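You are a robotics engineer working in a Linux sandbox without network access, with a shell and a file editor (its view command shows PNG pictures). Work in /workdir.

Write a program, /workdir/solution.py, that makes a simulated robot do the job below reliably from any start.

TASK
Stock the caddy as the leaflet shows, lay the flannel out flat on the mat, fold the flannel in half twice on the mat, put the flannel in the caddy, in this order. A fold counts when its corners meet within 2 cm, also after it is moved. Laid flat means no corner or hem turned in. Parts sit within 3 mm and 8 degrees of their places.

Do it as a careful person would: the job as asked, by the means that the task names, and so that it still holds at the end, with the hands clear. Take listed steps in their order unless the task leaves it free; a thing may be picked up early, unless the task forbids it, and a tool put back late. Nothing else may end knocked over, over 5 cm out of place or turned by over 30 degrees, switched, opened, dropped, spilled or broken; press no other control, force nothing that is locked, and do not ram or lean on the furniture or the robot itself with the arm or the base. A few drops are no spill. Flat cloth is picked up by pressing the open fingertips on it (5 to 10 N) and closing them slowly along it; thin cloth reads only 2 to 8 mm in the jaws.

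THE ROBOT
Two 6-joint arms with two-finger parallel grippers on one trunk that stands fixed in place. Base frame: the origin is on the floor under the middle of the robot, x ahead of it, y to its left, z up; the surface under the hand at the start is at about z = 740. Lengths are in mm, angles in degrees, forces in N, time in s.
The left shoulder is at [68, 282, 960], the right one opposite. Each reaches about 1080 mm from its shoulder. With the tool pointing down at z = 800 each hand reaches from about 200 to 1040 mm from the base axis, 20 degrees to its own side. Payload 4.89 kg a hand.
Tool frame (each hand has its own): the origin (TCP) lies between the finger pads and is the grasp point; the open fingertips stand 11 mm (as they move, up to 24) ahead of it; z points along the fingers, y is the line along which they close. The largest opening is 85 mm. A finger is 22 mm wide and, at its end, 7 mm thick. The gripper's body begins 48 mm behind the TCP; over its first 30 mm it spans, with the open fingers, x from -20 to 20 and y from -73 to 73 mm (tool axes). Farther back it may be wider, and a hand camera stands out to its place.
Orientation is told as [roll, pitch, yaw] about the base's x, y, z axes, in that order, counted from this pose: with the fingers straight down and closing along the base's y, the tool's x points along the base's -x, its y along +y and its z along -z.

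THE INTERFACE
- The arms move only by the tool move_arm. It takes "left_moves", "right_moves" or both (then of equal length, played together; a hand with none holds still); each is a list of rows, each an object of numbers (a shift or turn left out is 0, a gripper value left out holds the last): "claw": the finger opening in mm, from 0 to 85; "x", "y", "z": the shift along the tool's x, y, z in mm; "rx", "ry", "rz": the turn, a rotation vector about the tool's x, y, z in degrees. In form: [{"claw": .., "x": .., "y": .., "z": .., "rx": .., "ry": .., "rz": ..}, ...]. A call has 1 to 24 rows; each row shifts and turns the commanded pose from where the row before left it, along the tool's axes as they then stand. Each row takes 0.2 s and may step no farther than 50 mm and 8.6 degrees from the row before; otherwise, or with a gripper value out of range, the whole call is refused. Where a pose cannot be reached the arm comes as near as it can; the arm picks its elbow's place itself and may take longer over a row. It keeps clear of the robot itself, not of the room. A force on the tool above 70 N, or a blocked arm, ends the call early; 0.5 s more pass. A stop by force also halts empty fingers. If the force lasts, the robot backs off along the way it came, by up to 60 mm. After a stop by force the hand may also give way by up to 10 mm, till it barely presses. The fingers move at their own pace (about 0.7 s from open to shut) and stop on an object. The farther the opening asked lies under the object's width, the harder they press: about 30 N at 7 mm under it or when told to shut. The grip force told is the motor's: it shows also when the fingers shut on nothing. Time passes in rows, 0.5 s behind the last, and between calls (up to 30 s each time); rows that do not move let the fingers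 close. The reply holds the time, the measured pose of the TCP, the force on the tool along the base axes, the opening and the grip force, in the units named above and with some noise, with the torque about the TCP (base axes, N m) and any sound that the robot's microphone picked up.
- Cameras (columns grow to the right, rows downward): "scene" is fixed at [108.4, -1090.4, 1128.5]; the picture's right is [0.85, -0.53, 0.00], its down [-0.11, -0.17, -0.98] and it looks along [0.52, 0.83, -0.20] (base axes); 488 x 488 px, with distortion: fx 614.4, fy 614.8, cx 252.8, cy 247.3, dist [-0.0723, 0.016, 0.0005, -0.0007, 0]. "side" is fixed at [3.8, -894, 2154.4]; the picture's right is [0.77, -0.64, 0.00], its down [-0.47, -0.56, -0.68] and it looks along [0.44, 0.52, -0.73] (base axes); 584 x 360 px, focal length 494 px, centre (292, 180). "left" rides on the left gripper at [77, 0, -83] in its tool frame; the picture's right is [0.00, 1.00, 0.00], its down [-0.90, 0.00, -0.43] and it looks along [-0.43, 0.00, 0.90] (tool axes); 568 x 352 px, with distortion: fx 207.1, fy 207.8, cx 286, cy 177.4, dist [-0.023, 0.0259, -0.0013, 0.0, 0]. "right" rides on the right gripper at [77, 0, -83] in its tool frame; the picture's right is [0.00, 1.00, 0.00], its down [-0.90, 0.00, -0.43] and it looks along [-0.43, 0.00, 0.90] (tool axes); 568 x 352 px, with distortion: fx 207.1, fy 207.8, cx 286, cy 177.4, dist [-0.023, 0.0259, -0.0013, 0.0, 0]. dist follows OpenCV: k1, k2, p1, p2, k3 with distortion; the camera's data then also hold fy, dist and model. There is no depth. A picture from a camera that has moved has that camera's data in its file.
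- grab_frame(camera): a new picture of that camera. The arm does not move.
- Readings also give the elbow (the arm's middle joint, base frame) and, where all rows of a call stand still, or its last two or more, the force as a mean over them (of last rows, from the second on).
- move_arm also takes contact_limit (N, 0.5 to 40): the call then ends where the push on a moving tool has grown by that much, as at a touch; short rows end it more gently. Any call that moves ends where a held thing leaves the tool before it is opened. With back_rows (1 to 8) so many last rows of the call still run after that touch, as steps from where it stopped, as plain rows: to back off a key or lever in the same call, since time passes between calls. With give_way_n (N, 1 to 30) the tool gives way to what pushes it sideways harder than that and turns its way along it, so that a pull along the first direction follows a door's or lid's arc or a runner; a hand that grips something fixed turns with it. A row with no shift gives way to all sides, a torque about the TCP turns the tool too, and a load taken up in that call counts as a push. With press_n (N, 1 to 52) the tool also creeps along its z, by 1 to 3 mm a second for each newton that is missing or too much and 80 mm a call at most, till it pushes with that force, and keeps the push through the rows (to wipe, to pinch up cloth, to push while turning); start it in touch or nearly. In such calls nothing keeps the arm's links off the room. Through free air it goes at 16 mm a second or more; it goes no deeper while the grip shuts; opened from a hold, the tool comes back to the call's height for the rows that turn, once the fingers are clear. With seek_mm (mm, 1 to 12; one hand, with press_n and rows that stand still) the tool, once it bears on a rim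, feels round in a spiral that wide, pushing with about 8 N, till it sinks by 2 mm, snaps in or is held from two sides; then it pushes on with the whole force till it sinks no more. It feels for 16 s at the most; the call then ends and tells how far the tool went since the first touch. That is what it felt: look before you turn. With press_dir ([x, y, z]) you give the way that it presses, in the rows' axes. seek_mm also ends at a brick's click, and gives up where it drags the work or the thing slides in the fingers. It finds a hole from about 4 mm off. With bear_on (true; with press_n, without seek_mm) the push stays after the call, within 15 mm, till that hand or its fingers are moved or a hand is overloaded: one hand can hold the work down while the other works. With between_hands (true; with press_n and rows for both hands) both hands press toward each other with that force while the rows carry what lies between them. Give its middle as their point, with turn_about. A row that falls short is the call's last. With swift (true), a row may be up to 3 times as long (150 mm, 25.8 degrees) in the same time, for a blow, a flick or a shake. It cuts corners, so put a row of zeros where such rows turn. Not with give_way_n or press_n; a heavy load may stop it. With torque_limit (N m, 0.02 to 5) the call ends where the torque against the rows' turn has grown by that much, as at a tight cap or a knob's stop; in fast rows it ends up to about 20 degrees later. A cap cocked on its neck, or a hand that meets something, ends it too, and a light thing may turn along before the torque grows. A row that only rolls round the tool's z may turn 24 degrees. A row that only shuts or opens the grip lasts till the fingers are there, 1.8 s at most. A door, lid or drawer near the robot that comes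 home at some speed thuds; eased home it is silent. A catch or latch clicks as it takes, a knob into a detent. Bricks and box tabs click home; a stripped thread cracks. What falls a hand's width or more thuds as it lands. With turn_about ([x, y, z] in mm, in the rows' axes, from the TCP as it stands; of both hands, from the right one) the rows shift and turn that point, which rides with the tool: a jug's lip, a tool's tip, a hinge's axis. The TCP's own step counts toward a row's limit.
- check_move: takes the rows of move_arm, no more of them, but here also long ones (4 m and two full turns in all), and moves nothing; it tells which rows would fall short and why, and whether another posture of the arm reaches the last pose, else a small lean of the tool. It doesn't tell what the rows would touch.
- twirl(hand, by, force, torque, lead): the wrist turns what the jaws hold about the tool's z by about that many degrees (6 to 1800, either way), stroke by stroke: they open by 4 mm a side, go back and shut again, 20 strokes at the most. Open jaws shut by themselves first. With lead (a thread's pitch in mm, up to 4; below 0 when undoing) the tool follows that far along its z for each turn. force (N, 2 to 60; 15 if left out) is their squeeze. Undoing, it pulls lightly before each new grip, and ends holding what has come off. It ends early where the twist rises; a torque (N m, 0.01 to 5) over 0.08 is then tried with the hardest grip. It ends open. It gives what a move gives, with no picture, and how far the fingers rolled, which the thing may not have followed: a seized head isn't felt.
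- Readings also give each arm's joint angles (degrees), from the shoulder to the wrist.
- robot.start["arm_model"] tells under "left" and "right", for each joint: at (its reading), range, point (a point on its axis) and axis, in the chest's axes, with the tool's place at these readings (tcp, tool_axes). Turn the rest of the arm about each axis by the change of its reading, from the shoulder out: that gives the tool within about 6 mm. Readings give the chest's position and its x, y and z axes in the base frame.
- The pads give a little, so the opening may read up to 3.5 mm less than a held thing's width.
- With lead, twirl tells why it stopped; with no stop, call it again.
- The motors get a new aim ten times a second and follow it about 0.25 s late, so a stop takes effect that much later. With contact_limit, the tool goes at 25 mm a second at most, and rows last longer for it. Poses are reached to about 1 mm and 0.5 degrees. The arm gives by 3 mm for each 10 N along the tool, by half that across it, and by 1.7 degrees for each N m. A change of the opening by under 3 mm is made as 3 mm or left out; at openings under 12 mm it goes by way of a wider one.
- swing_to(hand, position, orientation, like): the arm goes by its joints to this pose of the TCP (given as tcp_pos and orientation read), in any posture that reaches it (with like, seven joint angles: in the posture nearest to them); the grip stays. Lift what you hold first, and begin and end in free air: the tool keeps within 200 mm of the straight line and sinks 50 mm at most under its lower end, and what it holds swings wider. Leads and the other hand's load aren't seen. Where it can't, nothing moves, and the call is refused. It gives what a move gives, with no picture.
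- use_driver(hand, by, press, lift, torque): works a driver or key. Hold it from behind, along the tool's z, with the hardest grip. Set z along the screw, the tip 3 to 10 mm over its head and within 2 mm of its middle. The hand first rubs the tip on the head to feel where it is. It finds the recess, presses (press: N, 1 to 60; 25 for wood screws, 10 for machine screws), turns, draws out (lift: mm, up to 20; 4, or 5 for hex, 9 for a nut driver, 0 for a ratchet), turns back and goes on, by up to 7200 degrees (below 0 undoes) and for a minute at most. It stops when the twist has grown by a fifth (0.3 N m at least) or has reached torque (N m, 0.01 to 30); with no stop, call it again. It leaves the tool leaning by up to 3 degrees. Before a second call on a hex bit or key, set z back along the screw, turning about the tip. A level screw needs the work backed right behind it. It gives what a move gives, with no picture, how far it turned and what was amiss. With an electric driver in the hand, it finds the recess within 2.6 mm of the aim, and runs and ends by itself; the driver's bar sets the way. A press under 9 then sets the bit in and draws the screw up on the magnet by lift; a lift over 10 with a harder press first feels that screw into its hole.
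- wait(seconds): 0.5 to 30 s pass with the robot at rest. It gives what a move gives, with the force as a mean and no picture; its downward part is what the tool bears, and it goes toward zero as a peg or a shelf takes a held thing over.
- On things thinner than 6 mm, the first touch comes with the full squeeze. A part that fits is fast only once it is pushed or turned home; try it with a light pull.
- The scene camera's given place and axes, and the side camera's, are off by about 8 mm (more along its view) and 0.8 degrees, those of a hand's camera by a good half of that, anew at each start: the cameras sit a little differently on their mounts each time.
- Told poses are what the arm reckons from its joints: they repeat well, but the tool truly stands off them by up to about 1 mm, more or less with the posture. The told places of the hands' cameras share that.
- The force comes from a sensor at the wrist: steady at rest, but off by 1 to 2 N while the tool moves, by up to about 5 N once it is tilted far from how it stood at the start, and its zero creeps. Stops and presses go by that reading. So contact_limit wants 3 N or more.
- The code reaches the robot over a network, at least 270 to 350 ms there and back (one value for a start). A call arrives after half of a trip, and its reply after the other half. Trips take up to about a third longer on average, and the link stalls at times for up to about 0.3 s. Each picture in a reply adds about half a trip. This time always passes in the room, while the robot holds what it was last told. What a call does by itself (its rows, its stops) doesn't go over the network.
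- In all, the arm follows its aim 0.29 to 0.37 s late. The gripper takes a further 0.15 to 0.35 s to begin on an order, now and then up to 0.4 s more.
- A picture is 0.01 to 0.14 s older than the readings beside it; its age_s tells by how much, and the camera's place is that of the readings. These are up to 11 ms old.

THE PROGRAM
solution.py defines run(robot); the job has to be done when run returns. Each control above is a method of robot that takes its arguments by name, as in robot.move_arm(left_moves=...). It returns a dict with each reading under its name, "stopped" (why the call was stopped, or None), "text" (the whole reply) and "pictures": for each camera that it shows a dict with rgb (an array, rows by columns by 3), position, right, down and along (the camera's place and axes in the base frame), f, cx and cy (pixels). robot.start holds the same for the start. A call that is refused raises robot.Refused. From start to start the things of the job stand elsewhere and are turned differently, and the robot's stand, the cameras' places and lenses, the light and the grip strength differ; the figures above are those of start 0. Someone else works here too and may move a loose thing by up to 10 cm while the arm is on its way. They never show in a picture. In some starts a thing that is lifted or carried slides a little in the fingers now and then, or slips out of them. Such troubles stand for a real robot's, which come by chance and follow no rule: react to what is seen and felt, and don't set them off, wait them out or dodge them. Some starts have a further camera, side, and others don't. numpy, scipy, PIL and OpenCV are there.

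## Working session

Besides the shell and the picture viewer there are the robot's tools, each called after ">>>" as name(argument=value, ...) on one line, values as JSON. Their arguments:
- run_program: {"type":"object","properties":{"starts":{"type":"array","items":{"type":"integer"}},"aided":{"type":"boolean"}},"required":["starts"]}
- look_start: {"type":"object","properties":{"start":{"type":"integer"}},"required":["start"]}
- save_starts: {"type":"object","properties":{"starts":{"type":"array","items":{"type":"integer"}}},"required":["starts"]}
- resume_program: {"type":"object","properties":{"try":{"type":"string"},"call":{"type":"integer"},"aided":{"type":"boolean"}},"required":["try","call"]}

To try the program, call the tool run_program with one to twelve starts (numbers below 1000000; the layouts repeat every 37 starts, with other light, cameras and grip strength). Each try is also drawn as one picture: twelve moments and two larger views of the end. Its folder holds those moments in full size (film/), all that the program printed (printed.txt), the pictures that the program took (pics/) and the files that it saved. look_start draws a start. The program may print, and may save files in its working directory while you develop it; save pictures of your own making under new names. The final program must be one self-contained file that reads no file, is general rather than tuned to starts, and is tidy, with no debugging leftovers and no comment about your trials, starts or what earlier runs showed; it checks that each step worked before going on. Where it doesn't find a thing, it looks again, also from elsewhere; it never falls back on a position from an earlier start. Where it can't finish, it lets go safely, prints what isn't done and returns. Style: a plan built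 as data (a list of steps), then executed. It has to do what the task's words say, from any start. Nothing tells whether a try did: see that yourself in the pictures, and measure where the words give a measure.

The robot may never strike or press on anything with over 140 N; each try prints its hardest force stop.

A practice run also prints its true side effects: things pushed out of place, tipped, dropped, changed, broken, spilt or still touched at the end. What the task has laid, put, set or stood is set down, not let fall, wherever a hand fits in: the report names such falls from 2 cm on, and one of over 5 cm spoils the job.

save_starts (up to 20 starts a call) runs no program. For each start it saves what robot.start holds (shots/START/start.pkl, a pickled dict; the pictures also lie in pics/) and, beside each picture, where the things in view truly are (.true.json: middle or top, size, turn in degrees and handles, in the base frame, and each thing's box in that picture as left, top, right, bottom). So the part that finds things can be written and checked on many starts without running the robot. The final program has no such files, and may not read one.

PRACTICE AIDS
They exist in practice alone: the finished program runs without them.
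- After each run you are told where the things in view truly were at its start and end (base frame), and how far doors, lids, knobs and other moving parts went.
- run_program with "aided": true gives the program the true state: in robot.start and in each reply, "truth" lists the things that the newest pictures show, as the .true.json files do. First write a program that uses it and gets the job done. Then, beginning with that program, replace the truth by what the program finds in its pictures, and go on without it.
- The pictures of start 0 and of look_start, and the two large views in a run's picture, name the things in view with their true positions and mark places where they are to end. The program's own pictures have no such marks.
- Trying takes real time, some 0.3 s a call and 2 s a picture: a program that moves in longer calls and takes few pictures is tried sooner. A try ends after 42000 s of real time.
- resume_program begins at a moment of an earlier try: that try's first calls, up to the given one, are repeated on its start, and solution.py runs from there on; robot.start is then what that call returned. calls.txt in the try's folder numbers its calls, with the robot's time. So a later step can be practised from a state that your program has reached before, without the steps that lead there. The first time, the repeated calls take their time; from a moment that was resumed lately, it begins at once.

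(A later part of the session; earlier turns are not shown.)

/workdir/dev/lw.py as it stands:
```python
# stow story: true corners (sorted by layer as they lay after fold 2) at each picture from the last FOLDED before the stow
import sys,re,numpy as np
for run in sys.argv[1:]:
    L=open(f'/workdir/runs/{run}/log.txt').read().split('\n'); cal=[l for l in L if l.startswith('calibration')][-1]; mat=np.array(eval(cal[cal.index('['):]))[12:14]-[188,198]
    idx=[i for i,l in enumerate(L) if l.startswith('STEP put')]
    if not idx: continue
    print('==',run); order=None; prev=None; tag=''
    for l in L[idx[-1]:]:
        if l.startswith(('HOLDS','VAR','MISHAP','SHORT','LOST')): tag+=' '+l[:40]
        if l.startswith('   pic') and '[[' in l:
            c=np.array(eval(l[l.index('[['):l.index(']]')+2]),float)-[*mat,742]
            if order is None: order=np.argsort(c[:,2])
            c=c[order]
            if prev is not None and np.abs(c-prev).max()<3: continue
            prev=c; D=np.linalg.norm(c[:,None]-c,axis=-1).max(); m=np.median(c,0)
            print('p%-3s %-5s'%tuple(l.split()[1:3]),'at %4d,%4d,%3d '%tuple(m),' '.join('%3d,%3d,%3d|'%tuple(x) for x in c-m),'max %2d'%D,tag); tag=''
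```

```bash
cd /workdir; python dev/lw.py $(cd runs; ls -d 053_*); grep -h "^FOLDED" runs/053_start{1,2,4,13,19,20}/log.txt | cut -c1-70 | tail -30
```

```text
== 053_start1
p116 left  at   99,  57,  2    8, -1, -1|   1,  5,  0|  -5,  0,  0|  -1,  0,  5| max 14 
p117 left  at   90,  56,  2    8,  0,  0|   3,  5,  0|  -3,  0, -1|  -3,  0,  6| max 13  HOLDS faces 9.9 10.8 [30. 32.]
p119 scene at  -52,  36,-59    2, -2, -8|  -2,  8, -3|  -4,  2,  3|   5, -3,  5| max 16 
p120 left  at   41,  35,  5   -5, -1,  0|  -4,  6,  0|   4,  1,  2|   9, -4, -3| max 17 
p122 scene at  -68,-218,-61    3, -2, -9|  -3,  6, -4|  -4,  2,  4|   7, -5,  5| max 17 
p123 left  at   80,-221, 10   -5, -1, -1|  -5,  6,  1|   5,  1,  2|  10, -5, -3| max 19 
== 053_start13
p103 left  at  104,  53,  3    0,  2, -2|  -1,  1, -1|   4, -1,  1|   0, -2,  6| max  9 
p104 left  at  103,  54,  3    0,  1, -2|   0,  0, -1|   2,  0,  1|  -4, -4,  6| max 11  HOLDS faces 4.4 6.4 [16.5 25.5]
p106 scene at  -65,  31,-76  -14,  7,  1|  -1,  0, -1|   1,  0, -1|  10, -7, 10| max 30 
p107 left  at   25,  36,  5    0,  4,  9|   0,  0,  2|   0,  0, -2|  12, -8, -2| max 21 
p109 scene at  -68,-227,-76  -14,  8,  0|  -1,  0, -1|   1,  0,  0|   8, -7,  9| max 29 
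p110 left  at   66,-221,  9   -1,  5,  9|  -2,  0,  1|   1,  0, -2|  12, -7, -1| max 21 
== 053_start19
p152 left  at  106,  54,  6    0,  0, -5|   0,  0, -1|   7,  0,  1|   0, -3,  5| max 11 
p153 left  at  106,  54,  9    1,  1, -8|  -1,  0, -2|   4,  0,  2|  -8, -5,  3| max 15  HOLDS faces 5.5 8.4 [21.6 24.6]
p155 scene at  -58,  33,-77  -10,  0,  1|  -2,  2, -1|   2,  0, -4|   6, -2,  8| max 18 
p156 left  at   24,  34,  2    0,  0,  9|   0,  1,  1|   0,  0, -1|  12, -5, -1| max 16 
p158 scene at  -63,-223,-77  -10,  0,  1|  -2,  3, -1|   2,  0, -3|   7, -2,  9| max 18 
p159 left  at   59,-221,  6   -1,  0,  9|   0,  0,  1|   0,  0, -1|  13, -6, -1| max 18 
== 053_start2
p136 left  at   99,  42,  4   -3, -3, -3|   2,  1, -1|   8,  4,  1|  -2, -1, 13| max 16 
p137 left  at   92,  40,  4   -2, -2, -3|   2,  0, -1|   6,  4,  1|  -3,  0, 12| max 16  HOLDS faces 10.5 12.8 [22.4 31.4]
p139 scene at  -56,  28,-64  -16, -3,  8|  -2,  0, -9|   2, 10, -6|  13,  0,  6| max 29 
p140 left  at   42,  24,  3    4, -2, 10|  -9,  0,  1|  -4, 10, -1|   7,  0, -2| max 19 
p142 scene at  -53,-226,-65  -19, -1,  8|  -1,  1,-11|   1, 10, -5|   6, -1,  5| max 27 
p143 left  at   77,-226,  7    3, -1,  9| -10,  0,  1|  -3,  9, -1|   8,  0, -2| max 18 
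== 053_start20
p120 left  at   99,  65,  4   -4, -1, -1|   1,  3,  0|  -1, -2,  0|   1,  1,  2| max  6 
p121 left  at   89,  66,  4   -1,  0,  0|   3,  2,  0|   0, -3,  0|   0,  0,  2| max  7  HOLDS faces 7.7 12.5 [33.4 32.4]
p123 scene at  -67,  33,-59   -5,  0, -1|   0, 10, -5|   0, -2,  1|   3,  0,  2| max 14 
p124 left  at   52,  30,  5   -2,  2,  4| -10, 13, -4|   2, -2,  1|   5, -2, -1| max 21 
p126 scene at  -65,-222,-59   -5,  1, -2|  -1, 11, -5|   1, -5,  2|   4, -1,  2| max 17 
p127 left  at   86,-224,  9   -4,  3,  6| -11, 14, -4|   4, -3,  1|   7, -4, -1| max 27 
p129 right at   87,-224,  9   -4,  3,  7|  -9, 13, -1|   4, -3,  1|   7, -4, -1| max 24 
p130 right at   86,-225,  9   -3,  3,  2|  -9, 13, -3|   3, -3,  1|   6, -4, -1| max 23 
== 053_start4
p134 left  at  109,  53,  6    0,  6, -5|  -1,  0, -2|   0,  0,  2|   5,  0,  2| max 11 
p135 left  at  108,  55,  8    0,  4, -7|   0, -2, -2|  -4,  0,  2|   2,  0,  3| max 11  HOLDS faces 4.0 6.0 [12.4 13.4]
p137 scene at  -58,  36,-77  -20,  5,  2|  -4, -7, -2|   4,  3,  5|   4, -3, -2| max 25 
p138 left  at   25,  37,  3    1,  7, 11|  -1, -5,  2|   9,  1, -2|  -1, -1, -2| max 17 
p140 scene at  -63,-217,-78  -18,  5,  2|  -2, -7, -2|   2,  2,  4|   5, -2, -2| max 25 
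p141 left  at   62,-219,  9    0,  9, 11|  -1, -3,  3|  11,  0, -3|   0,  0, -4| max 21 
== 053_start6
p119 left  at  103,  54,  6   -1,  0, -5|   1,  0, -4|   3, -3,  4|  -1,  1,  7| max 12 
p120 left  at   97,  51,  6    0,  0, -5|   0,  0, -4|   0, -4,  4|  -4,  0,  6| max 11  HOLDS faces 8.1 13.1 [23.5 30. ]
p122 scene at  -60,  35,-71  -15,  8, -6|  -7,  2,-10|   7, -9,  6|   7, -2,  9| max 31 
p123 left  at   27,  37,  3   -7, 11,  9| -10,  6,  1|   7,-10, -1|  13, -6, -2| max 28 
p125 scene at  -62,-225,-70  -14, 11, -6|  -4,  6,-10|   4, -9,  6|   7, -6, 10| max 32 
p126 left  at   66,-223,  7   -9, 11, 10| -10,  6,  2|   9, -7, -2|  16, -6, -2| max 33 
p131 left  at   58, 135,  2  -23, -1, -1|  -1,  6,  1|   1,-25, -1|  13,  1,  1| max 37  MISHAP run:1860 < stow:1802 < check_tray HOLDS left 5.5
p133 right at  263, 246, 10   90, 53,  6|  62, 27, -1| -71,-77,  0| -62,-27,  0| max 207  HOLDS left 3.9
p134 left  at  264, 247, 10   88, 55, 11|  63, 27,  0| -72,-77,  0| -63,-27,  0| max 209 
p135 right at  197, 192,  1  -42,-65,  0| -79,-65,  0|  42, 94,  0|  73, 65,  0| max 200  HOLDS left 3.9
p137 right at  208, 205,  1   72, 89,  0|  69,107,  0| -75,-100,  0| -69,-89,  0| max 252  HOLDS left 7.1
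p139 right at  146, 180, 21  -33,-146,  0|  -3,-14,  9| 187,165,  0|   3, 14,-20| max 381  HOLDS left 2.8
p141 left  at  108, 239,  8  -95,-211, -3|  86, -1, -2| -86,176,  2|  93,  1,  2| max 388  HOLDS right 1.6
p142 left  at  131, 210,  3  -118,-182,  1|  65, 27, -1| -65,197, -4| 116,-27,  2| max 383 
p144 left  at  130, 188,  6   86,-138,  5| -109,-146, -5| -86,161, -5| 137,138,  6| max 376  HOLDS left 2.3
FOLDED [316.4 156.5 310.3 158.2] [4.  6.7 4.  4. ] [[-50.0, 49.0], [26
FOLDED [159.8 161.8 154.  162.1] [5.8 9.5 9.5 4.4] [[-51.0, 52.0], [10
FOLDED [160.3 162.7 155.  160.2] [5.2 5.1 5.1 5.2] [[-65.0, -80.0], [9
FOLDED [161.1 162.3 154.7 160.2] [5.1 5.3 5.3 5.1] [[-65.0, -80.0], [9
FOLDED [317.4 162.  316.6 155.9] [5.9 5.9 3.4 5.8] [[-43.0, 45.0], [27
FOLDED [160.7 160.5 158.4 160.7] [9.4 9.4 2.5 6.1] [[-51.0, 43.0], [11
FOLDED [164.3 162.6 165.4 160.6] [5.1 3.4 3.4 5.1] [[-70.0, -87.0], [9
FOLDED [162.2 162.7 166.4 160.1] [5.8 4.2 4.2 5. ] [[-70.0, -87.0], [9
FOLDED [313.8 159.  317.  157.2] [4.2 4.7 4.7 2.4] [[-44.0, 51.0], [26
FOLDED [165.7 162.5 157.2 156.9] [5.  5.  3.8 1.6] [[-46.0, 55.0], [11
FOLDED [162.5 159.3 160.8 157.9] [3.  3.  2.2 2.2] [[-75.0, -77.0], [8
FOLDED [161.4 159.6 160.7 157.4] [2.9 2.9 3.2 3.2] [[-73.0, -77.0], [8
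FOLDED [316.9 159.4 316.5 157.9] [2.8 3.1 3.1 2.5] [[-43.0, 59.0], [27
FOLDED [158.8 164.7 158.6 160.3] [5.2 5.2 4.5 2.9] [[-47.0, 57.0], [11
FOLDED [163.4 160.5 162.7 164.4] [6.6 2.2 2.9 6.6] [[-74.0, -80.0], [8
FOLDED [163.7 160.3 161.7 164.9] [6.5 2.5 2.9 6.5] [[-75.0, -80.0], [8
FOLDED [317.4 158.7 317.  156.4] [4.8 5.  5.  4.8] [[-42.0, 51.0], [27
FOLDED [163.4 159.9 159.  158.4] [8.1 8.1 3.6 1.5] [[-46.0, 58.0], [11
FOLDED [137.  157.  219.5 205.8] [ 3.5  2.4 52.4 52.4] [[-46.0, -83.0]
FOLDED [316.1 157.6 314.3 155.6] [3.  3.6 3.6 3.2] [[-44.0, 52.0], [27
FOLDED [161.7 163.  155.7 158.4] [4.1 6.  6.  1.9] [[-46.0, 51.0], [11
FOLDED [162.9 160.4 163.8 162.4] [3.4 3.3 3.3 3.4] [[-76.0, -78.0], [8
FOLDED [162.4 161.5 164.6 161.8] [2.7 2.4 2.4 2.7] [[-75.0, -77.0], [8
FOLDED [309.7 159.2 316.8 158.1] [5.  3.7 5.4 5.4] [[-42.0, 59.0], [26
FOLDED [151.5 164.2 149.1 155.6] [5.6 5.6 4.1 1.9] [[-48.0, 70.0], [10
FOLDED [168.4 156.9 153.  165.6] [13.6  1.6  5.2 13.6] [[-64.0, -83.0]
FOLDED [169.1 156.6 152.  165. ] [13.8  3.3  6.  13.8] [[-65.0, -82.0]
```

```bash
cd /workdir; ls; ls src dev | head -200; wc -l src/*.py solution.py
```

```text
__pycache__
dev
pics
runs
shots
solution.py
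src
start0
v
dev:
a_core_old.txt
base0.py
build.sh
c_see_old.py
c_see_v1.txt
c_see_v2.txt
c_see_v3.txt
c_see_v4.txt
cam.py
chain.py
chain2.py
e1.py
e2.py
e3.py
e4.py
e5.py
e53.py
e53b.py
e6.py
ed.py
exp1.py
exp10.py
exp11.py
exp12.py
exp13.py
exp14.py
exp15.py
exp16.py
exp17.py
exp18.py
exp19.py
exp2.py
exp3.py
exp4.py
exp5.py
exp6.py
exp7.py
exp8.py
exp9.py
f_fold_saddle.py
f_fold_v1.txt
f_fold_v10.txt
f_fold_v11.txt
f_fold_v12.txt
f_fold_v13.txt
f_fold_v14.txt
f_fold_v2.txt
f_fold_v3.txt
f_fold_v4.txt
f_fold_v5.txt
f_fold_v6old.txt
f_fold_v7.txt
f_fold_v8.txt
f_fold_v9.txt
full.sh
hp.py
lc.sh
lg.sh
lib.py
log.txt
lp.py
ls.py
lw.py
mock.py
mont.py
mounts.pkl
ov.py
ovs.py
pk.py
pm.py
pq.py
pz.py
sh.py
sol_050.txt
sol_052.txt
states.py
t1.py
t10.py
t11.py
t12.py
t13.py
t14.py
t15.py
t16.py
t17.py
t18.py
t2.py
t20.py
t21.py
t22.py
t23.py
t24.py
t25.py
t26.py
t27.py
t28.py
t29.py
t3.py
t30.py
t31.py
t32.py
t33.py
t34.py
t35.py
t36.py
t37.py
t38.py
t39.py
t4.py
t40.py
t41.py
t42.py
t43.py
t44.py
t45.py
t46.py
t47.py
t48.py
t49.py
t5.py
t50.py
t51.py
t52.py
t53.py
t54.py
t55.py
t56.py
t57.py
t58.py
t59.py
t6.py
t60.py
t61.py
t62.py
t63.py
t7.py
t70.py
t71.py
t72.py
t8.py
t9.py
tv.py
xc.py
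zc.py

src:
a_core.py
b_fit.py
c_see.py
d_bench.py
e_stock.py
f_fold.py
g_plan.py
   343 src/a_core.py
   151 src/b_fit.py
   115 src/c_see.py
   304 src/d_bench.py
   339 src/e_stock.py
   562 src/f_fold.py
    61 src/g_plan.py
  1875 solution.py
  3750 total
```

```bash
cd /workdir; cat src/f_fold.py
```

```text
# ---------------------------------------------------------------- handling the flannel

FINGERTIPS = tip_ahead(0.0)
PINCH_FORCE, WIPE_FORCE, IRON_FORCE, WIPE_OPENING, STIFFNESS = 5.0, 5.5, 8.0, 14.0, 0.75
SHUTTING = np.array([1, 1, 1, 0.6, 0.3, 0, 0])
UPRIGHT = np.zeros((2, 2))
CLEAR = pose((600, -120, 950), 20)
MIDDLE = np.array(MAT_SIZE) / 2
BRINK, OVERHANG, CREASE_OVERHANG, MARGIN = -25.5, 22.0, 25.0, 36.0
APPROACH = ((50, 130, 25), (12, 75, 44), (0, 45, 50), (0, 0, 50))
SCOOP = ((15, -13, 85), (15, -13, 52), (11.5, -9.5, 40), (7.5, -6.5, 28), (4, -3, 16), (0, 0, 0))
SCOOP_CREASE = ((15, -12, 85), (20, -4, 64), (15, 2, 52), (11.5, 4, 40), (7.5, 2, 28), (4, 0, 16), (0, -1.5, 0))


class Pinch(NamedTuple):
    """A way to take the flannel: how far from its edge, with which opening, and how far the fingers lean toward the cloth."""
    bite: float
    opening: float
    lean: float = 0.0

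    def deeper(self, by):
        return Pinch(self.bite + by, self.opening + by, self.lean)


CORNER_PINCH = Pinch(14.0, 40.0)


class Hands:
    """What the hands do with cloth. Points are given in the mat's frame, which lies at its near right corner."""

    def __init__(self, rig, bench):
        self.rig, self.bench = rig, bench
        self.reversed = dict.fromkeys(HANDS, 0.0)
        self.grips = {}
        self.corners = None

    @property
    def mat(self):
        return level_frame(self.bench.mat, MAT_TOP) @ frame(at_height(-MIDDLE, 0))

    def reaching(self, hand, point, yaw, ahead=0.0, lean=(0.0, 0.0), toward=None):
        return leant_to_reach(hand, carried(self.mat, point), yaw + self.bench.mat[2], ahead, lean, toward)

    def fingertips(self, hand):
        q = self.rig.aim[hand]
        return carried(np.linalg.inv(self.mat), q[:3] + FINGERTIPS * tool_axes(q)[:, 2])

    def span(self):
        return norm(self.fingertips("left") - self.fingertips("right"))

    def along(self):
        return bearing(self.fingertips("left") - self.fingertips("right"))

    def holds(self, hand):
        return 0.45 < self.rig.opening(hand) < 20

    def go(self, paths, **options):
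        """Move the hands, and make sure that they get there."""
        stopped = self.rig.move(paths, **options)
        if stopped:
            log("SHORT", stopped)  #D
            raise Mishap

    def carry(self, paths, **options):
        """Move the hands, and make sure that they still hold the flannel."""
        self.go(paths, **options)
        if not all(map(self.holds, paths)):
            log("LOST")  #D
            raise Mishap

    def outline(self, hand, spot, half):
        return outline_in(self.rig.look(hand), self.mat, spot, half)

    def overview(self, hands=HANDS):
        """The flannel's outline, seen from high above the mat; of the hands only these move."""
        goals = {"left": self.reaching("left", (140, 180, 360), 0.0), "right": CLEAR}
        self.go({hand: [at_least(self.rig.aim[hand], 880), goals[hand]] for hand in hands}, claw={"left": 85})
        log("OVERVIEW")  #D
        return self.outline("left", MIDDLE, 460)

    def over(self, hand, tip, pinch, yaw, rise):
        """The pose in which the open fingertips stand so far above the cloth, in front of the tip."""
        point = at_height(tip.inside(pinch.bite), 4 + rise)
        toward = tip.inward + 180 * (heading(tip.inward) @ (carried(self.mat, point) - shoulder(hand))[:2] < 0)
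        q = self.reaching(hand, point, yaw + wrap(tip.inward - yaw, 180), tip_ahead(pinch.opening), pinch.lean * heading(tip.inward), toward)
        return shifted(q, PAD_WIDTH / 2 * np.sin(np.radians(norm(q[3:5]))) * UP)

    def has_room(self, hand, tip, yaw):
        """Whether the hand can pinch this tip without touching the caddy or what stands in it."""
        q = self.over(hand, tip, CORNER_PINCH, yaw, 0)
        points = carried(frame(q[:3], tool_axes(q)), hand_points(CORNER_PINCH.opening, 10))
        return all(np.maximum(block.gap(points), points[:, 2] - block.top).min() > 5 for block in self.bench.caddy_blocks() + self.bench.part_blocks(None))

    def take(self, holds):
        """Look closely at each hand's tip and pinch it up; a hold is a tip, a pinch and about the hand's yaw."""
        rig = self.rig

        def lookout(hand, tip, pinch, yaw, rise=75.0):
            return self.over(hand, tip, pinch._replace(lean=pinch.lean * (hand == "right")), yaw, rise)

        self.go({hand: [at_least(rig.aim[hand], 880), lookout(hand, *hold, 130), lookout(hand, *hold)] for hand, hold in holds.items()},
                claw={hand: pinch.opening for hand, (_, pinch, _) in holds.items()})
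        tips = {hand: tip.refound(self.outline(hand, tip.point, 90)) for hand, (tip, _, _) in holds.items()}
        for hand, (_, pinch, yaw) in holds.items():
            tip = tips[hand]
            while not self.pinch_up(hand, tip, pinch, yaw):
                pinch = pinch.deeper(4.0)
                if pinch.bite > CORNER_PINCH.bite + 8:
                    raise Mishap
                self.go({hand: [lookout(hand, tip, pinch, yaw)]}, claw={hand: pinch.opening})
                tip = tip.refound(self.outline(hand, tip.point, 90))

    def pinch_up(self, hand, tip, pinch, yaw):
        """Press the open fingertips on the cloth at this tip and close them slowly; tells whether they hold it."""
        rig = self.rig
        if not self.has_room(hand, tip, yaw):
            raise Mishap
        log("PINCH", hand, tip.point, tip.inward, norm(self.over(hand, tip, pinch, yaw, 0)[3:5]))  #D
        self.go({hand: [self.over(hand, tip, pinch, yaw, rise) for rise in (45, 15, 0)]})
        rig.grip({hand: pinch.opening * SHUTTING}, press_n=PINCH_FORCE, press_dir=downward(rig.aim[hand]))
        rig.move({hand: [shifted(rig.aim[hand], 4 * UP)]})
        log("HOLDS", hand, rig.opening(hand))  #D
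        self.reversed[hand] = 180.0 * (abs(wrap(tip.inward - rig.aim[hand][5])) > 90)
        return self.holds(hand) and rig.opening(hand) > 1.35

    def press_on(self, spots):
        """Press each hand's fingertips on the cloth at its spot [x, y, yaw]."""
        self.go({hand: [self.reaching(hand, at_height(spot, rise), spot[2], FINGERTIPS) for rise in (107, 27, 6)] for hand, spot in spots.items()},
                claw=dict.fromkeys(spots, WIPE_OPENING))
        self.rig.grip(dict.fromkeys(spots, [WIPE_OPENING] * 4), press_n=WIPE_FORCE)

    def slide(self, ways):
        """Drag the cloth along under the pressing fingertips, and lift them off it."""
        self.go({hand: [shifted(self.rig.aim[hand], self.mat[:3, :2] @ way)] * 2 for hand, way in ways.items()}, step=8, press_n=WIPE_FORCE)
        self.go({hand: [shifted(self.rig.aim[hand], 18 * UP)] * 3 for hand in ways}, claw=dict.fromkeys(ways, 32))

    def iron(self, hand, corners, k, level=0.0):
        """Press one of these corners down with the shut fingertips, which takes the curl out of it."""
        rig, tip = self.rig, Tip(corners[k], bearing(corners.mean(axis=0) - corners[k]))

        def at(depth, rise):
            return self.reaching(hand, at_height(tip.inside(depth), level + rise), wrap(tip.inward, 180), FINGERTIPS)

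        self.go({hand: [at_least(rig.aim[hand], 850), at(32, 80), at(32, 24)]}, claw={hand: 0})
        self.go({hand: [at(12, 7)]}, step=12)
        rig.grip({hand: [0] * 4}, press_n=IRON_FORCE, press_dir=downward(rig.aim[hand]))
        self.go({hand: [shifted(rig.aim[hand], 50 * UP)]}, step=25)

    def let_go(self, hands):
        """Press the pinched corners on the ground and open the fingers on them, which draws the pinch out again."""
        rig = self.rig
        rig.grip({hand: [0, 0, 0, 0, 18, 18, 32, 32, 42, 42, 50] for hand in hands}, press_n=4.0, press_dir=downward(rig.aim[hands[0]]))
        rig.move({hand: [shifted(rig.aim[hand], 70 * UP)] for hand in hands}, step=35)

    def park(self, hand):
        """Open the hand and take it aside; the left arm gives way where the arms would meet."""
        rig = self.rig
        rig.grip({hand: [50]})
        for _ in range(3):
            if not rig.move({hand: [at_least(rig.aim[hand], 900), PARKED[hand]]}):
                return
            rig.move({"left": [shifted(rig.aim["left"], (0, 60, 30))]})

    def put_down(self):
        """Bring the flannel down on the mat, if a hand still holds it, and open the hands."""
        rig = self.rig
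        hand = next(filter(self.holds, HANDS), None)
        for other in HANDS[::-1]:
            if other != hand:
                self.park(other)
        if hand:
            rig.move({hand: [at_least(rig.aim[hand], 950)] + [self.held(hand, station, 45) for station in ((190, 190, 420), (90, 90, 25))]})
            rig.grip({hand: [50]})

    def fetch(self, outline):
        """Bring the flannel back to the middle of the mat, from the caddy or from the table's edge."""
        tips = [Tip(point, 90.0) for point in (outline[::15] + outline.mean(axis=0)) / 2 if point[0] > 10]
        tip = next((tip for tip in sorted(tips, key=lambda tip: norm(tip.point - MIDDLE)) if self.has_room("left", tip, 0.0)), None)
        if tip is None:
            raise Failed("the flannel lies where no hand can pinch it")
        log("FETCH", tip)  #D
        self.park("right")
        self.go({"left": [self.over("left", tip, CORNER_PINCH, 0.0, 150)]}, claw={"left": CORNER_PINCH.opening})
        self.pinch_up("left", tip, CORNER_PINCH, 0.0)
        self.put_down()

    def held(self, hand, point, inward, lean=(0.0, 0.0)):
        """The pose in which the hand holds its tip at this point, with the cloth toward inward."""
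        return self.reaching(hand, point, wrap(inward - self.reversed[hand]), FINGERTIPS, lean)

    def holding(self, point, along, span, leans=UPRIGHT):
        """The poses in which the hands hold a line that runs from this point."""
        end = point + at_height(span * heading(along), 0)
        return {"left": self.held("left", end, along + 180, leans[0]), "right": self.held("right", point, along, leans[1])}

    def follow(self, stations, **options):
        self.carry(paths_of(stations), **options)

    def stretch(self, poses, span, most, pull=3.0):
        """Widen the span until the cloth between the hands is taut; poses(span) tells where the hands are."""
        rig, pulls = self.rig, []
        for span in np.arange(span, max(span + 1, most), 7.0):
            self.follow([poses(span)] * 3)
            pulls.append((rig.force("right") - rig.force("left"))[:2] @ heading(self.along()) / 2)
            if pulls[-1] - min(pulls) > 0.7 * pull:
                break
        log("STRETCH", span, np.round(np.array(pulls) - min(pulls), 1).tolist())  #D
        return span - max(pulls[-1] - min(pulls) - pull, 0) / STIFFNESS

    def hem_at(self, place, ahead, rise, pitch, wider=0.0):
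        """The poses in which the fingertips hold a hem, with its middle so far ahead of this place [x, y, yaw].

        At a pitch of 0 the fingers point down, at 90 ahead; they are pitched otherwise where an arm needs that to reach."""
        for extra in sorted(range(-20, 21, 2), key=abs) + [0]:
            hem = self.mat @ level_frame(place) @ frame((ahead, 0, rise), turn_matrix("y", -pitch - extra))
            poses = {hand: pose_of(hem @ frame((0, SIDE[hand] * wider / 2, 0)) @ grip) for hand, grip in self.grips.items()}
            if all(Posture(hand, q).spare > 4 for hand, q in poses.items()):
                break
        return poses

    def hem_path(self, place, stations):
        return paths_of([self.hem_at(place, *station) for station in stations])

    def near_ends(self, ends):
        """Where the near hem, which lies about between this right and left end, truly has its ends.

        It is seen at a slant, so that what droops over the table's edge counts with its length."""
        x, y = ends.mean(axis=0)
        goals = {"left": self.reaching("left", (max(x, BRINK - OVERHANG) - 57, y, 127), 0.0, lean=(12.0, 0.0)), "right": CLEAR}
        self.go({hand: [at_least(self.rig.aim[hand], 850), goals[hand]] for hand in HANDS}, claw={"left": 85})
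        ends = ends_of(self.outline("left", (x, y), 230)) + (2, 0)
        log("ENDS", *ends)  #D
        return ends

    def overhang(self, ends):
        """Drag the near hem until it stands out over the table's edge; returns its right and left end."""
        hands = HANDS[::-1]
        for behind, inset in ((52, 32), (56, 32), (64, 45), (48, 58)):
            misses, slack = BRINK - OVERHANG - ends[:, 0], np.clip(CLOTH - norm(ends[1] - ends[0]), 0, 16)
            if np.abs(misses).max() < 6:
                break
            ways = misses + 4 * (misses > 4) + 8 * (misses < -85)
            spots = {hand: (max(x + behind, 40 if way > 0 else 12), y - SIDE[hand] * inset, -45 * SIDE[hand]) for hand, (x, y), way in zip(hands, ends, ways)}
            self.press_on(spots)
            self.slide({hand: (max(way, -8 - spots[hand][0]), SIDE[hand] * slack / 2) for hand, way in zip(hands, ways)})
            ends = self.near_ends(ends + np.outer(misses, (1, 0)))
        return ends

    def choose_grips(self, span, ways):
        """Settle how the hands are to hold a hem, so far apart: how far each one's fingers point to the left, and its yaw."""
        self.grips = {}
        for hand, (toe, yaw) in zip(HANDS, ways):
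            slant = PAD_WIDTH / 2 * np.sin(np.radians(toe))
            tips = (0, SIDE[hand] * span / 2 + slant, abs(slant))
            self.grips[hand] = frame(tips, turn_matrix("x", toe) @ turn_matrix("z", yaw) @ TOOL_DOWN) @ frame(-FINGERTIPS * UP)
            self.reversed[hand] = -yaw

    def take_by_faces(self, ends, ways, layers=1):
        """Take the near hem by its faces, close to its right and left end, where it stands out over the table's edge.

        Returns the place of the grip, the hem's length, and how far the right and the left hand bite."""
        for inset in (20, 32, 24):
            ends = self.near_ends(ends)
            if layers == 1:
                ends = self.overhang(ends)
            place, width = np.array([BRINK - 1.5, ends[:, 1].mean(), 0.0]), norm(ends[1] - ends[0])
            self.choose_grips(width - 2 * inset, ways)
            self.go(self.hem_path(place, APPROACH), claw=dict.fromkeys(HANDS, 85))
            for ahead, rise, opening in SCOOP_CREASE if layers == 4 else SCOOP:
                self.go(self.hem_path(place, [(ahead, rise + 2 * (layers - 1), 50)]), claw=dict.fromkeys(HANDS, opening))
            self.rig.grip(dict.fromkeys(HANDS, [0, 0]))
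            log("HOLDS faces", self.rig.opening("left"), self.rig.opening("right"), place[0] - ends[::-1, 0])  #D
            for hand in HANDS: self.rig.look(hand)  #D
            if all(1.0 < self.rig.opening(hand) < 8 + 4 * layers for hand in HANDS):
                self.carry(self.hem_path(place, [(10, 40, 50)]))
                return place, width, place[0] - ends[:, 0]
            self.rig.grip(dict.fromkeys(HANDS, [85]))
            self.go(self.hem_path(place, APPROACH[-2::-1]))
< truncated lines 281-287 >
...romkeys(HANDS, [12 + 3 * layers]))
        self.go(self.hem_path(place, [(ahead + way, rise, pitch), (ahead + way, rise + 40, pitch), (ahead, 125, np.clip(pitch, -15, 25))]), step=20)


def paths_of(stations):
    return {hand: [poses[hand] for poses in stations] for hand in stations[0]}


def leans_of(poses):
    return np.array([poses[hand][3:5] for hand in HANDS])


def line_between(right, left):
    """The place [x, y, yaw] midway between these points, facing so that they lie on its right and left."""
    return at_height((right + left) / 2, bearing(left - right) - 90)


# ---------------------------------------------------------------- spreading the flannel

FLING = ((106, 317), (-19, 307), (86, 307), (206, 287), (236, 307), (216, 267), (216, 137), (161, 47), (76, 28), (34, 16))


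class Spreader(Hands):
    """Lays the flannel out flat; it keeps count of its flings, and of what it has tried since it last smoothed the flannel."""

    def __init__(self, rig, bench):
        super().__init__(rig, bench)
        self.tried, self.flings = [], 0

    def draw_out(self, tip):
        """Lift the flannel by this tip and draw it across the mat; returns the tip that trails behind."""
        def on_diagonal(ahead, rise):
            return self.held("left", (ahead, ahead + 12, rise), 225)

        self.take({"left": (tip, CORNER_PINCH, 0.0)})
        path = [shifted(self.rig.aim["left"], 150 * UP), on_diagonal(80, 435)] + [on_diagonal(30, 435)] * 4
        self.carry({"left": path + [on_diagonal(65, 385), on_diagonal(232, 170), on_diagonal(327, 25)]}, step=38)
        self.go({"right": [self.reaching("right", (40, 60, 200), 45.0)]}, claw={"right": 50})
        log("TAILPIC")  #D
        outline = self.outline("right", (100, 120), 190)
        return tip_at(outline, extreme(outline, 225))

    def take_diagonal(self, tip):
        """Get the flannel by two opposite corners."""
        for least in (390, 385, 375, 365, 340):
            tip = self.draw_out(tip)
            length = norm(tip.point - self.fingertips("left")[:2])
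            log("TAIL", tip.point, tip.inward, length)  #D
            if length > least and tip.point[0] > max(-35, tip.point[1] - 135) and self.has_room("right", tip, 45.0):
                return self.take({"right": (tip, CORNER_PINCH, 45.0)})
            self.rig.grip({"left": [50]})
            self.go({"left": [shifted(self.rig.aim["left"], 80 * UP)], "right": [CLEAR]})
        raise Mishap

    def open_up(self, outline):
        """Get the heaped flannel by two neighbouring corners and smooth it: lay it as a triangle, and take the left hand to the apex."""
        tips = [tip_at(outline, extreme(outline, angle)) for angle in (233, 180, 135, 45)]
        tips = [tip for tip in tips if tip.point.min() > -20 and self.has_room("left", tip, 0.0)]
        if not tips:
            return self.fetch(outline)
        self.take_diagonal(tips[(self.tried.count(self.open_up) - 1) % len(tips)])
        span = self.span() - 10
        leans = leans_of(self.holding((260, 30, 290), 90, span + 20))

        def poses(span, ahead=260.0, rise=290.0):
            return self.holding((ahead, 30, rise), 90, span, min(1.0, rise / 250) * leans)

        self.follow([poses(span, 90, 150), poses(span)], step=35)
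        span = self.stretch(poses, span, min(span + 70, 430), 1.5)
        log("LAY triangle", span)  #D
        self.follow([poses(span, 260, 255), poses(span, 150, 130), poses(span, 50, 40), poses(span, 15, 12)], step=35)
        self.let_go(["left"])
        outline = self.overview(["left"])
        apex = tip_at(outline, extreme(outline, 0))
        way = 70 * heading(bearing(apex.point - self.fingertips("right")[:2]) - 96)
        self.press_on({"left": at_height(apex.inside(34), 0.0)})
        self.slide({"left": way})
        outline = self.overview(["left"])
        self.take({"left": (tip_at(outline, extreme(outline, -15)), CORNER_PINCH, 0.0)})
        log("SPAN", self.span())  #D
        if not 170 < self.span() < 320:
            raise Mishap
        self.draw_over_edge()

    def smooth(self, outline):
        """Take the open flannel by its near corners and smooth it."""
        right, _, _, left = corners_of(outline)
        along = bearing(left - right)
        self.take({"right": (Tip(right, along - 45), CORNER_PINCH, 45.0), "left": (Tip(left, along - 135), CORNER_PINCH, -45.0)})
        self.draw_over_edge()

    def draw_over_edge(self):
        """Hang the held hem before the table and draw the flannel up over the edge, which smooths out its other end."""
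        span, turn = self.span() - 10, 90 - self.along()

        def poses(span, ahead=-50.0, rise=335.0, share=0.0):
            lean = np.array([[8.0, 0.0], [30.0, 22.0]]) * min(1.0, rise / 150)
            return self.holding((ahead, MARGIN + 12, rise), 90 - share * turn, span, lean)

        self.follow([poses(span, 35, 150, 1.0), poses(span, 35, 300, 0.7), poses(span, 10, 335, 0.35), poses(span)], step=35)
        span = self.stretch(poses, span, 310)
        log("LAY edge", span)  #D
        self.follow([poses(span, *station) for station in ((-80, 335), (-80, 170), (200, 200), (235, 150), (235, 20))], step=30)
        self.rig.grip(dict.fromkeys(HANDS, [30]))
        self.go({hand: [shifted(self.rig.aim[hand], (-10, -10, 70))] for hand in HANDS})
        self.tried.clear()

    def fling(self, outline):
        """Lift the near hem, pull it taut, fling the flannel out over the mat and draw it back."""
        self.take_by_faces(ends_of(outline), ((15.0, -90.0), (40.0, -90.0)))
        place = np.array([0.0, MARGIN + CLOTH / 2, 0.0])

        def poses(wider, ahead=136.0, rise=317.0):
            return self.hem_at(place, ahead, rise, 40.0, wider)

        self.follow([poses(-3, 26, 147), poses(-3)], step=35)
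        wider = self.stretch(poses, -3, 30, 1.5)
        log("LAY fling", wider)  #D
        self.follow([poses(wider, 186)] * 4)
        self.follow([poses(wider, *station) for station in FLING], step=149, turn=25, swift=True)
        self.release_hem(place, (*FLING[-1], 40.0), -28.0)
        self.flings += 1

    def iron_corners(self, outline):
        """Press down the corners that show whole; one that curls under would only be creased."""
        self.park("right")
        for k in np.flatnonzero(misfit(outline, self.corners)[:, 0] < 6):
            log("IRON", k)  #D
            self.iron("left", self.corners, k)

    def lies_flat(self, outline):
        """Whether the flannel lies square, with no corner or hem turned in."""
        if coverage(outline) < 0.9:
            return False
        self.corners, play = square_of(outline), 9.7 + 1.5 * (self.iron_corners in self.tried) + 2.5 * (self.flings > 4)
        sides, strays = sides_of(self.corners), misfit(outline, self.corners)
        log("FLAT?", coverage(outline), sides, strays[:, 5:-4].max(), strays[:, 0])  #D
        return sides.min() > CLOTH - 7 and sides.max() < CLOTH + 16 and strays.max() < play

    def ways_for(self, outline):
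        """The ways to go on with a flannel that has this outline, best first."""
        corners = corners_of(outline)
        hem, bow = sides_of(corners)[3], misfit(outline, corners)[3].max()
        log("HEM", hem, coverage(outline), bow)  #D
        opened = 265 < hem < 335 and coverage(outline) > 0.4
        straight = hem > 285 and bow < 14 and corners[0, 1] > -12
        pinchable = corners[[0, 3], 0].min() > -15 and self.has_room("right", Tip(corners[0], 45.0), 45.0)
        return [self.fling] * int(opened and straight) + [self.smooth] * int(opened and pinchable)

    def spread(self):
        """Open, smooth, fling and iron the flannel, whichever its outline calls for and has not just been tried, until it lies flat."""
        self.tried, self.flings = [], 0
        self.put_down()
        for _ in range(30):
            try:
                outline = self.overview()
                flat = self.lies_flat(outline)
                if flat and self.iron_corners in self.tried:
                    return
                if self.rig.reading["t"] > LIMIT: raise Failed("LIMIT")  #D
                ways = [self.iron_corners] if flat else self.ways_for(outline)
                self.tried.append(next((way for way in ways if way not in self.tried), self.open_up))
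                self.tried[-1](outline)
            except Mishap:
                where()  #D
                self.put_down()
        raise Failed("the flannel would not lie flat")


# ---------------------------------------------------------------- folding the flannel

LAY_HALF = ((63, 318, 0),) * 4 + ((63, 297, 0), (42, 279, -3), (-33, 258, -10), (-141, 224, -22), (-191, 190, -30), (-198, 155, -30))
DRAW_HALF = ((-135, 130, 30), (-165, 180, 20), (-191, 190, 10), (-198, 155, 10))
DRAW_PACKET = ((-70, 55, -10), (-35, 32, -10), (56, 22, -8))


class Folder(Spreader):
    """Folds the flannel and puts it away."""

    def lower_hem(self, place, width):
        """Bring the held hem over the one that lies about at this place; returns that one's right and left end, and whether they lie out."""
        self.carry(self.hem_path(place, [(-61, 64, -20)]), step=25)
        tips = {hand: Tip(placed((0, SIDE[hand] * width / 2), place), place[2] - SIDE[hand] * 135) for hand in HANDS[::-1]}
        outlines = {hand: self.outline(hand, tip.point, 110) for hand, tip in tips.items()}
        ends = np.array([tip.squared(outlines[hand]) for hand, tip in tips.items()])
        log("LOWER", *ends, [norm(outlines[hand] - end).min().round(1) for hand, end in zip(tips, ends)])  #D
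        return ends, all(norm(outlines[hand] - end).min() < 13 for hand, end in zip(tips, ends))

    def lay_on(self, ends, bites, layers):
        """Lay the held hem on the one that has these ends."""
        goal = line_between(*ends - np.outer(bites, heading(line_between(*ends)[2]))) - (0, LAYER * (layers - 1), 0)
        stations = (-35, 36, -25), (0, 13 + 3 * layers, -27)
        self.carry(self.hem_path(goal, stations), step=15)
        self.release_hem(goal, stations[-1], 20, layers)

    def check_folds(self, outline, length, width):
        """Make sure that the flannel lies as a neat oblong of this size."""
        self.corners = square_of(outline)
        misses, strays = sides_of(self.corners) - (length, width, length, width), misfit(outline, self.corners)
        log("FOLDED", sides_of(self.corners), strays.max(axis=1), self.corners.round().tolist())  #D
        if misses.min() < -12 or misses.max() > 18 or strays.max() > 16:
            raise Mishap

    def draw_near(self):
        """Drag the flat flannel by its near corners to the table's edge, so that they do not turn under; returns where they are."""
        ends = dict(zip(HANDS[::-1], self.corners[[0, 3]]))
        self.press_on({hand: (max(x + 16, 4), y - SIDE[hand] * 16, -45 * SIDE[hand]) for hand, (x, y) in ends.items()})
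        self.slide({hand: (-10 - max(x + 16, 4), SIDE[hand]) for hand, (x, _) in ends.items()})
        return np.array([(BRINK, y) for _, y in ends.values()])

    def fold_once(self):
        """Lift the flannel by its near hem, turn it a quarter, and lay it double, with one end over the table's edge."""
        start, width, bites = self.take_by_faces(self.draw_near(), ((26.0, 90.0), (35.0, 90.0)))
        top, place = np.array([70.0, start[1], 0.0]), np.array([BRINK - OVERHANG + 7 + width / 2, 55.0, -90.0])
        self.follow([self.hem_at(start, 55, 157, 40), self.hem_at(top, 0, 318, 20)]
                    + [self.hem_at(top + share * (place - top), 60 * share, 318, 20 * (1 - share)) for share in (0.25, 0.5, 0.75, 1.0)], step=30)
        for play in (6, 6, 9, 12):
            self.carry(self.hem_path(place, LAY_HALF), step=25)
            ends, whole = self.lower_hem(place, width)
            miss = BRINK - OVERHANG - ends[0, 0]
            if whole and abs(miss) < play:
                self.lay_on(ends, bites, 1)
                return self.check_folds(self.overview(), CLOTH, CLOTH / 2)
            self.carry(self.hem_path(place, [(-28, 183, -10)]))
            place[0] += 0.85 * miss
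        raise Mishap

    def fold_again(self):
        """Draw the doubled flannel back by its near end and lay that on the far end, so that the crease stands out over the table's edge."""
        start, width, bites = self.take_by_faces(self.corners[[0, 3]], ((-22.0, 90.0), (30.0, 90.0)), 2)
        hem = np.array([BRINK - CREASE_OVERHANG + CLOTH / 2, start[1], 0.0])
        place = hem.copy()
        for _ in range(4):
            self.carry(self.hem_path(place, DRAW_HALF), step=25)
            ends, _ = self.lower_hem(hem, width)
            miss = ends[:, 0].mean() - hem[0]
            if miss < 6:
                self.lay_on(ends, bites, 2)
                self.check_folds(self.overview(), CLOTH / 2, CLOTH / 2)
                self.iron("left", self.corners, 1, 2 * LAYER)
                self.rig.look("left")  #D
                return
            place[0] -= miss
        raise Mishap

    def draw_in(self, place):
        """Hang the held packet before the table and draw it up over the edge to this place, so that its free end trails behind."""
        before = min(BRINK - 40 - place[0], -160)
        self.carry(self.hem_path(place, ((before, 180, 10), (before, 58, 0))), step=25)
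        self.rig.look("scene")  #D
        self.carry(self.hem_path(place, DRAW_PACKET + DRAW_PACKET[-1:] * 5), step=15)

    def stow(self):
        """Take the folded flannel by its crease, draw it wholly on to the mat to settle it, and then into the caddy's tray."""
        start = self.take_by_faces(self.corners[[0, 3]], ((0.0, -90.0), (35.0, -90.0)), 4)[0]
        rest, tray = np.array([98.0, 110.0, 0.0]), self.bench.in_caddy(TRAY_MIDDLE)
        tray = at_height(carried(np.linalg.inv(self.mat), at_height(tray, MAT_TOP)), tray[2] - self.bench.mat[2])
        self.carry(self.hem_path(start, ((40, 100, 40), (50, 170, 25))), step=25)
        self.draw_in(rest)
        for hand in HANDS: self.rig.look(hand)  #D
        self.carry(self.hem_path(rest, ((25, 100, -5), (-25, 180, 10))), step=25)
        self.draw_in(tray)
        self.release_hem(tray, DRAW_PACKET[-1], 5, 4)
        self.check_tray(tray)
        self.iron("right", np.array([placed(corner, tray) for corner in self.corners]), 0, TRAY_FLOOR - MAT_TOP + 2 * LAYER)
        self.check_tray(tray)

    def check_tray(self, tray):
        """Make sure that the flannel lies as a neat square within the walls of the tray."""
        goals = {"left": PARKED["left"], "right": self.reaching("right", at_height(tray[:2] + (40, 0), 200), 0.0)}
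        self.go({hand: [at_least(self.rig.aim[hand], 880), goals[hand]] for hand in HANDS}, claw={"right": 85})
        log("STOWED")  #D
        outline = outline_in(self.rig.look("right"), self.mat @ level_frame(tray, 10.0), (0, 0), 160, 1)
        self.check_folds(outline, CLOTH / 2, CLOTH / 2)
        if np.abs(outline).max() > 112:
            raise Mishap
```

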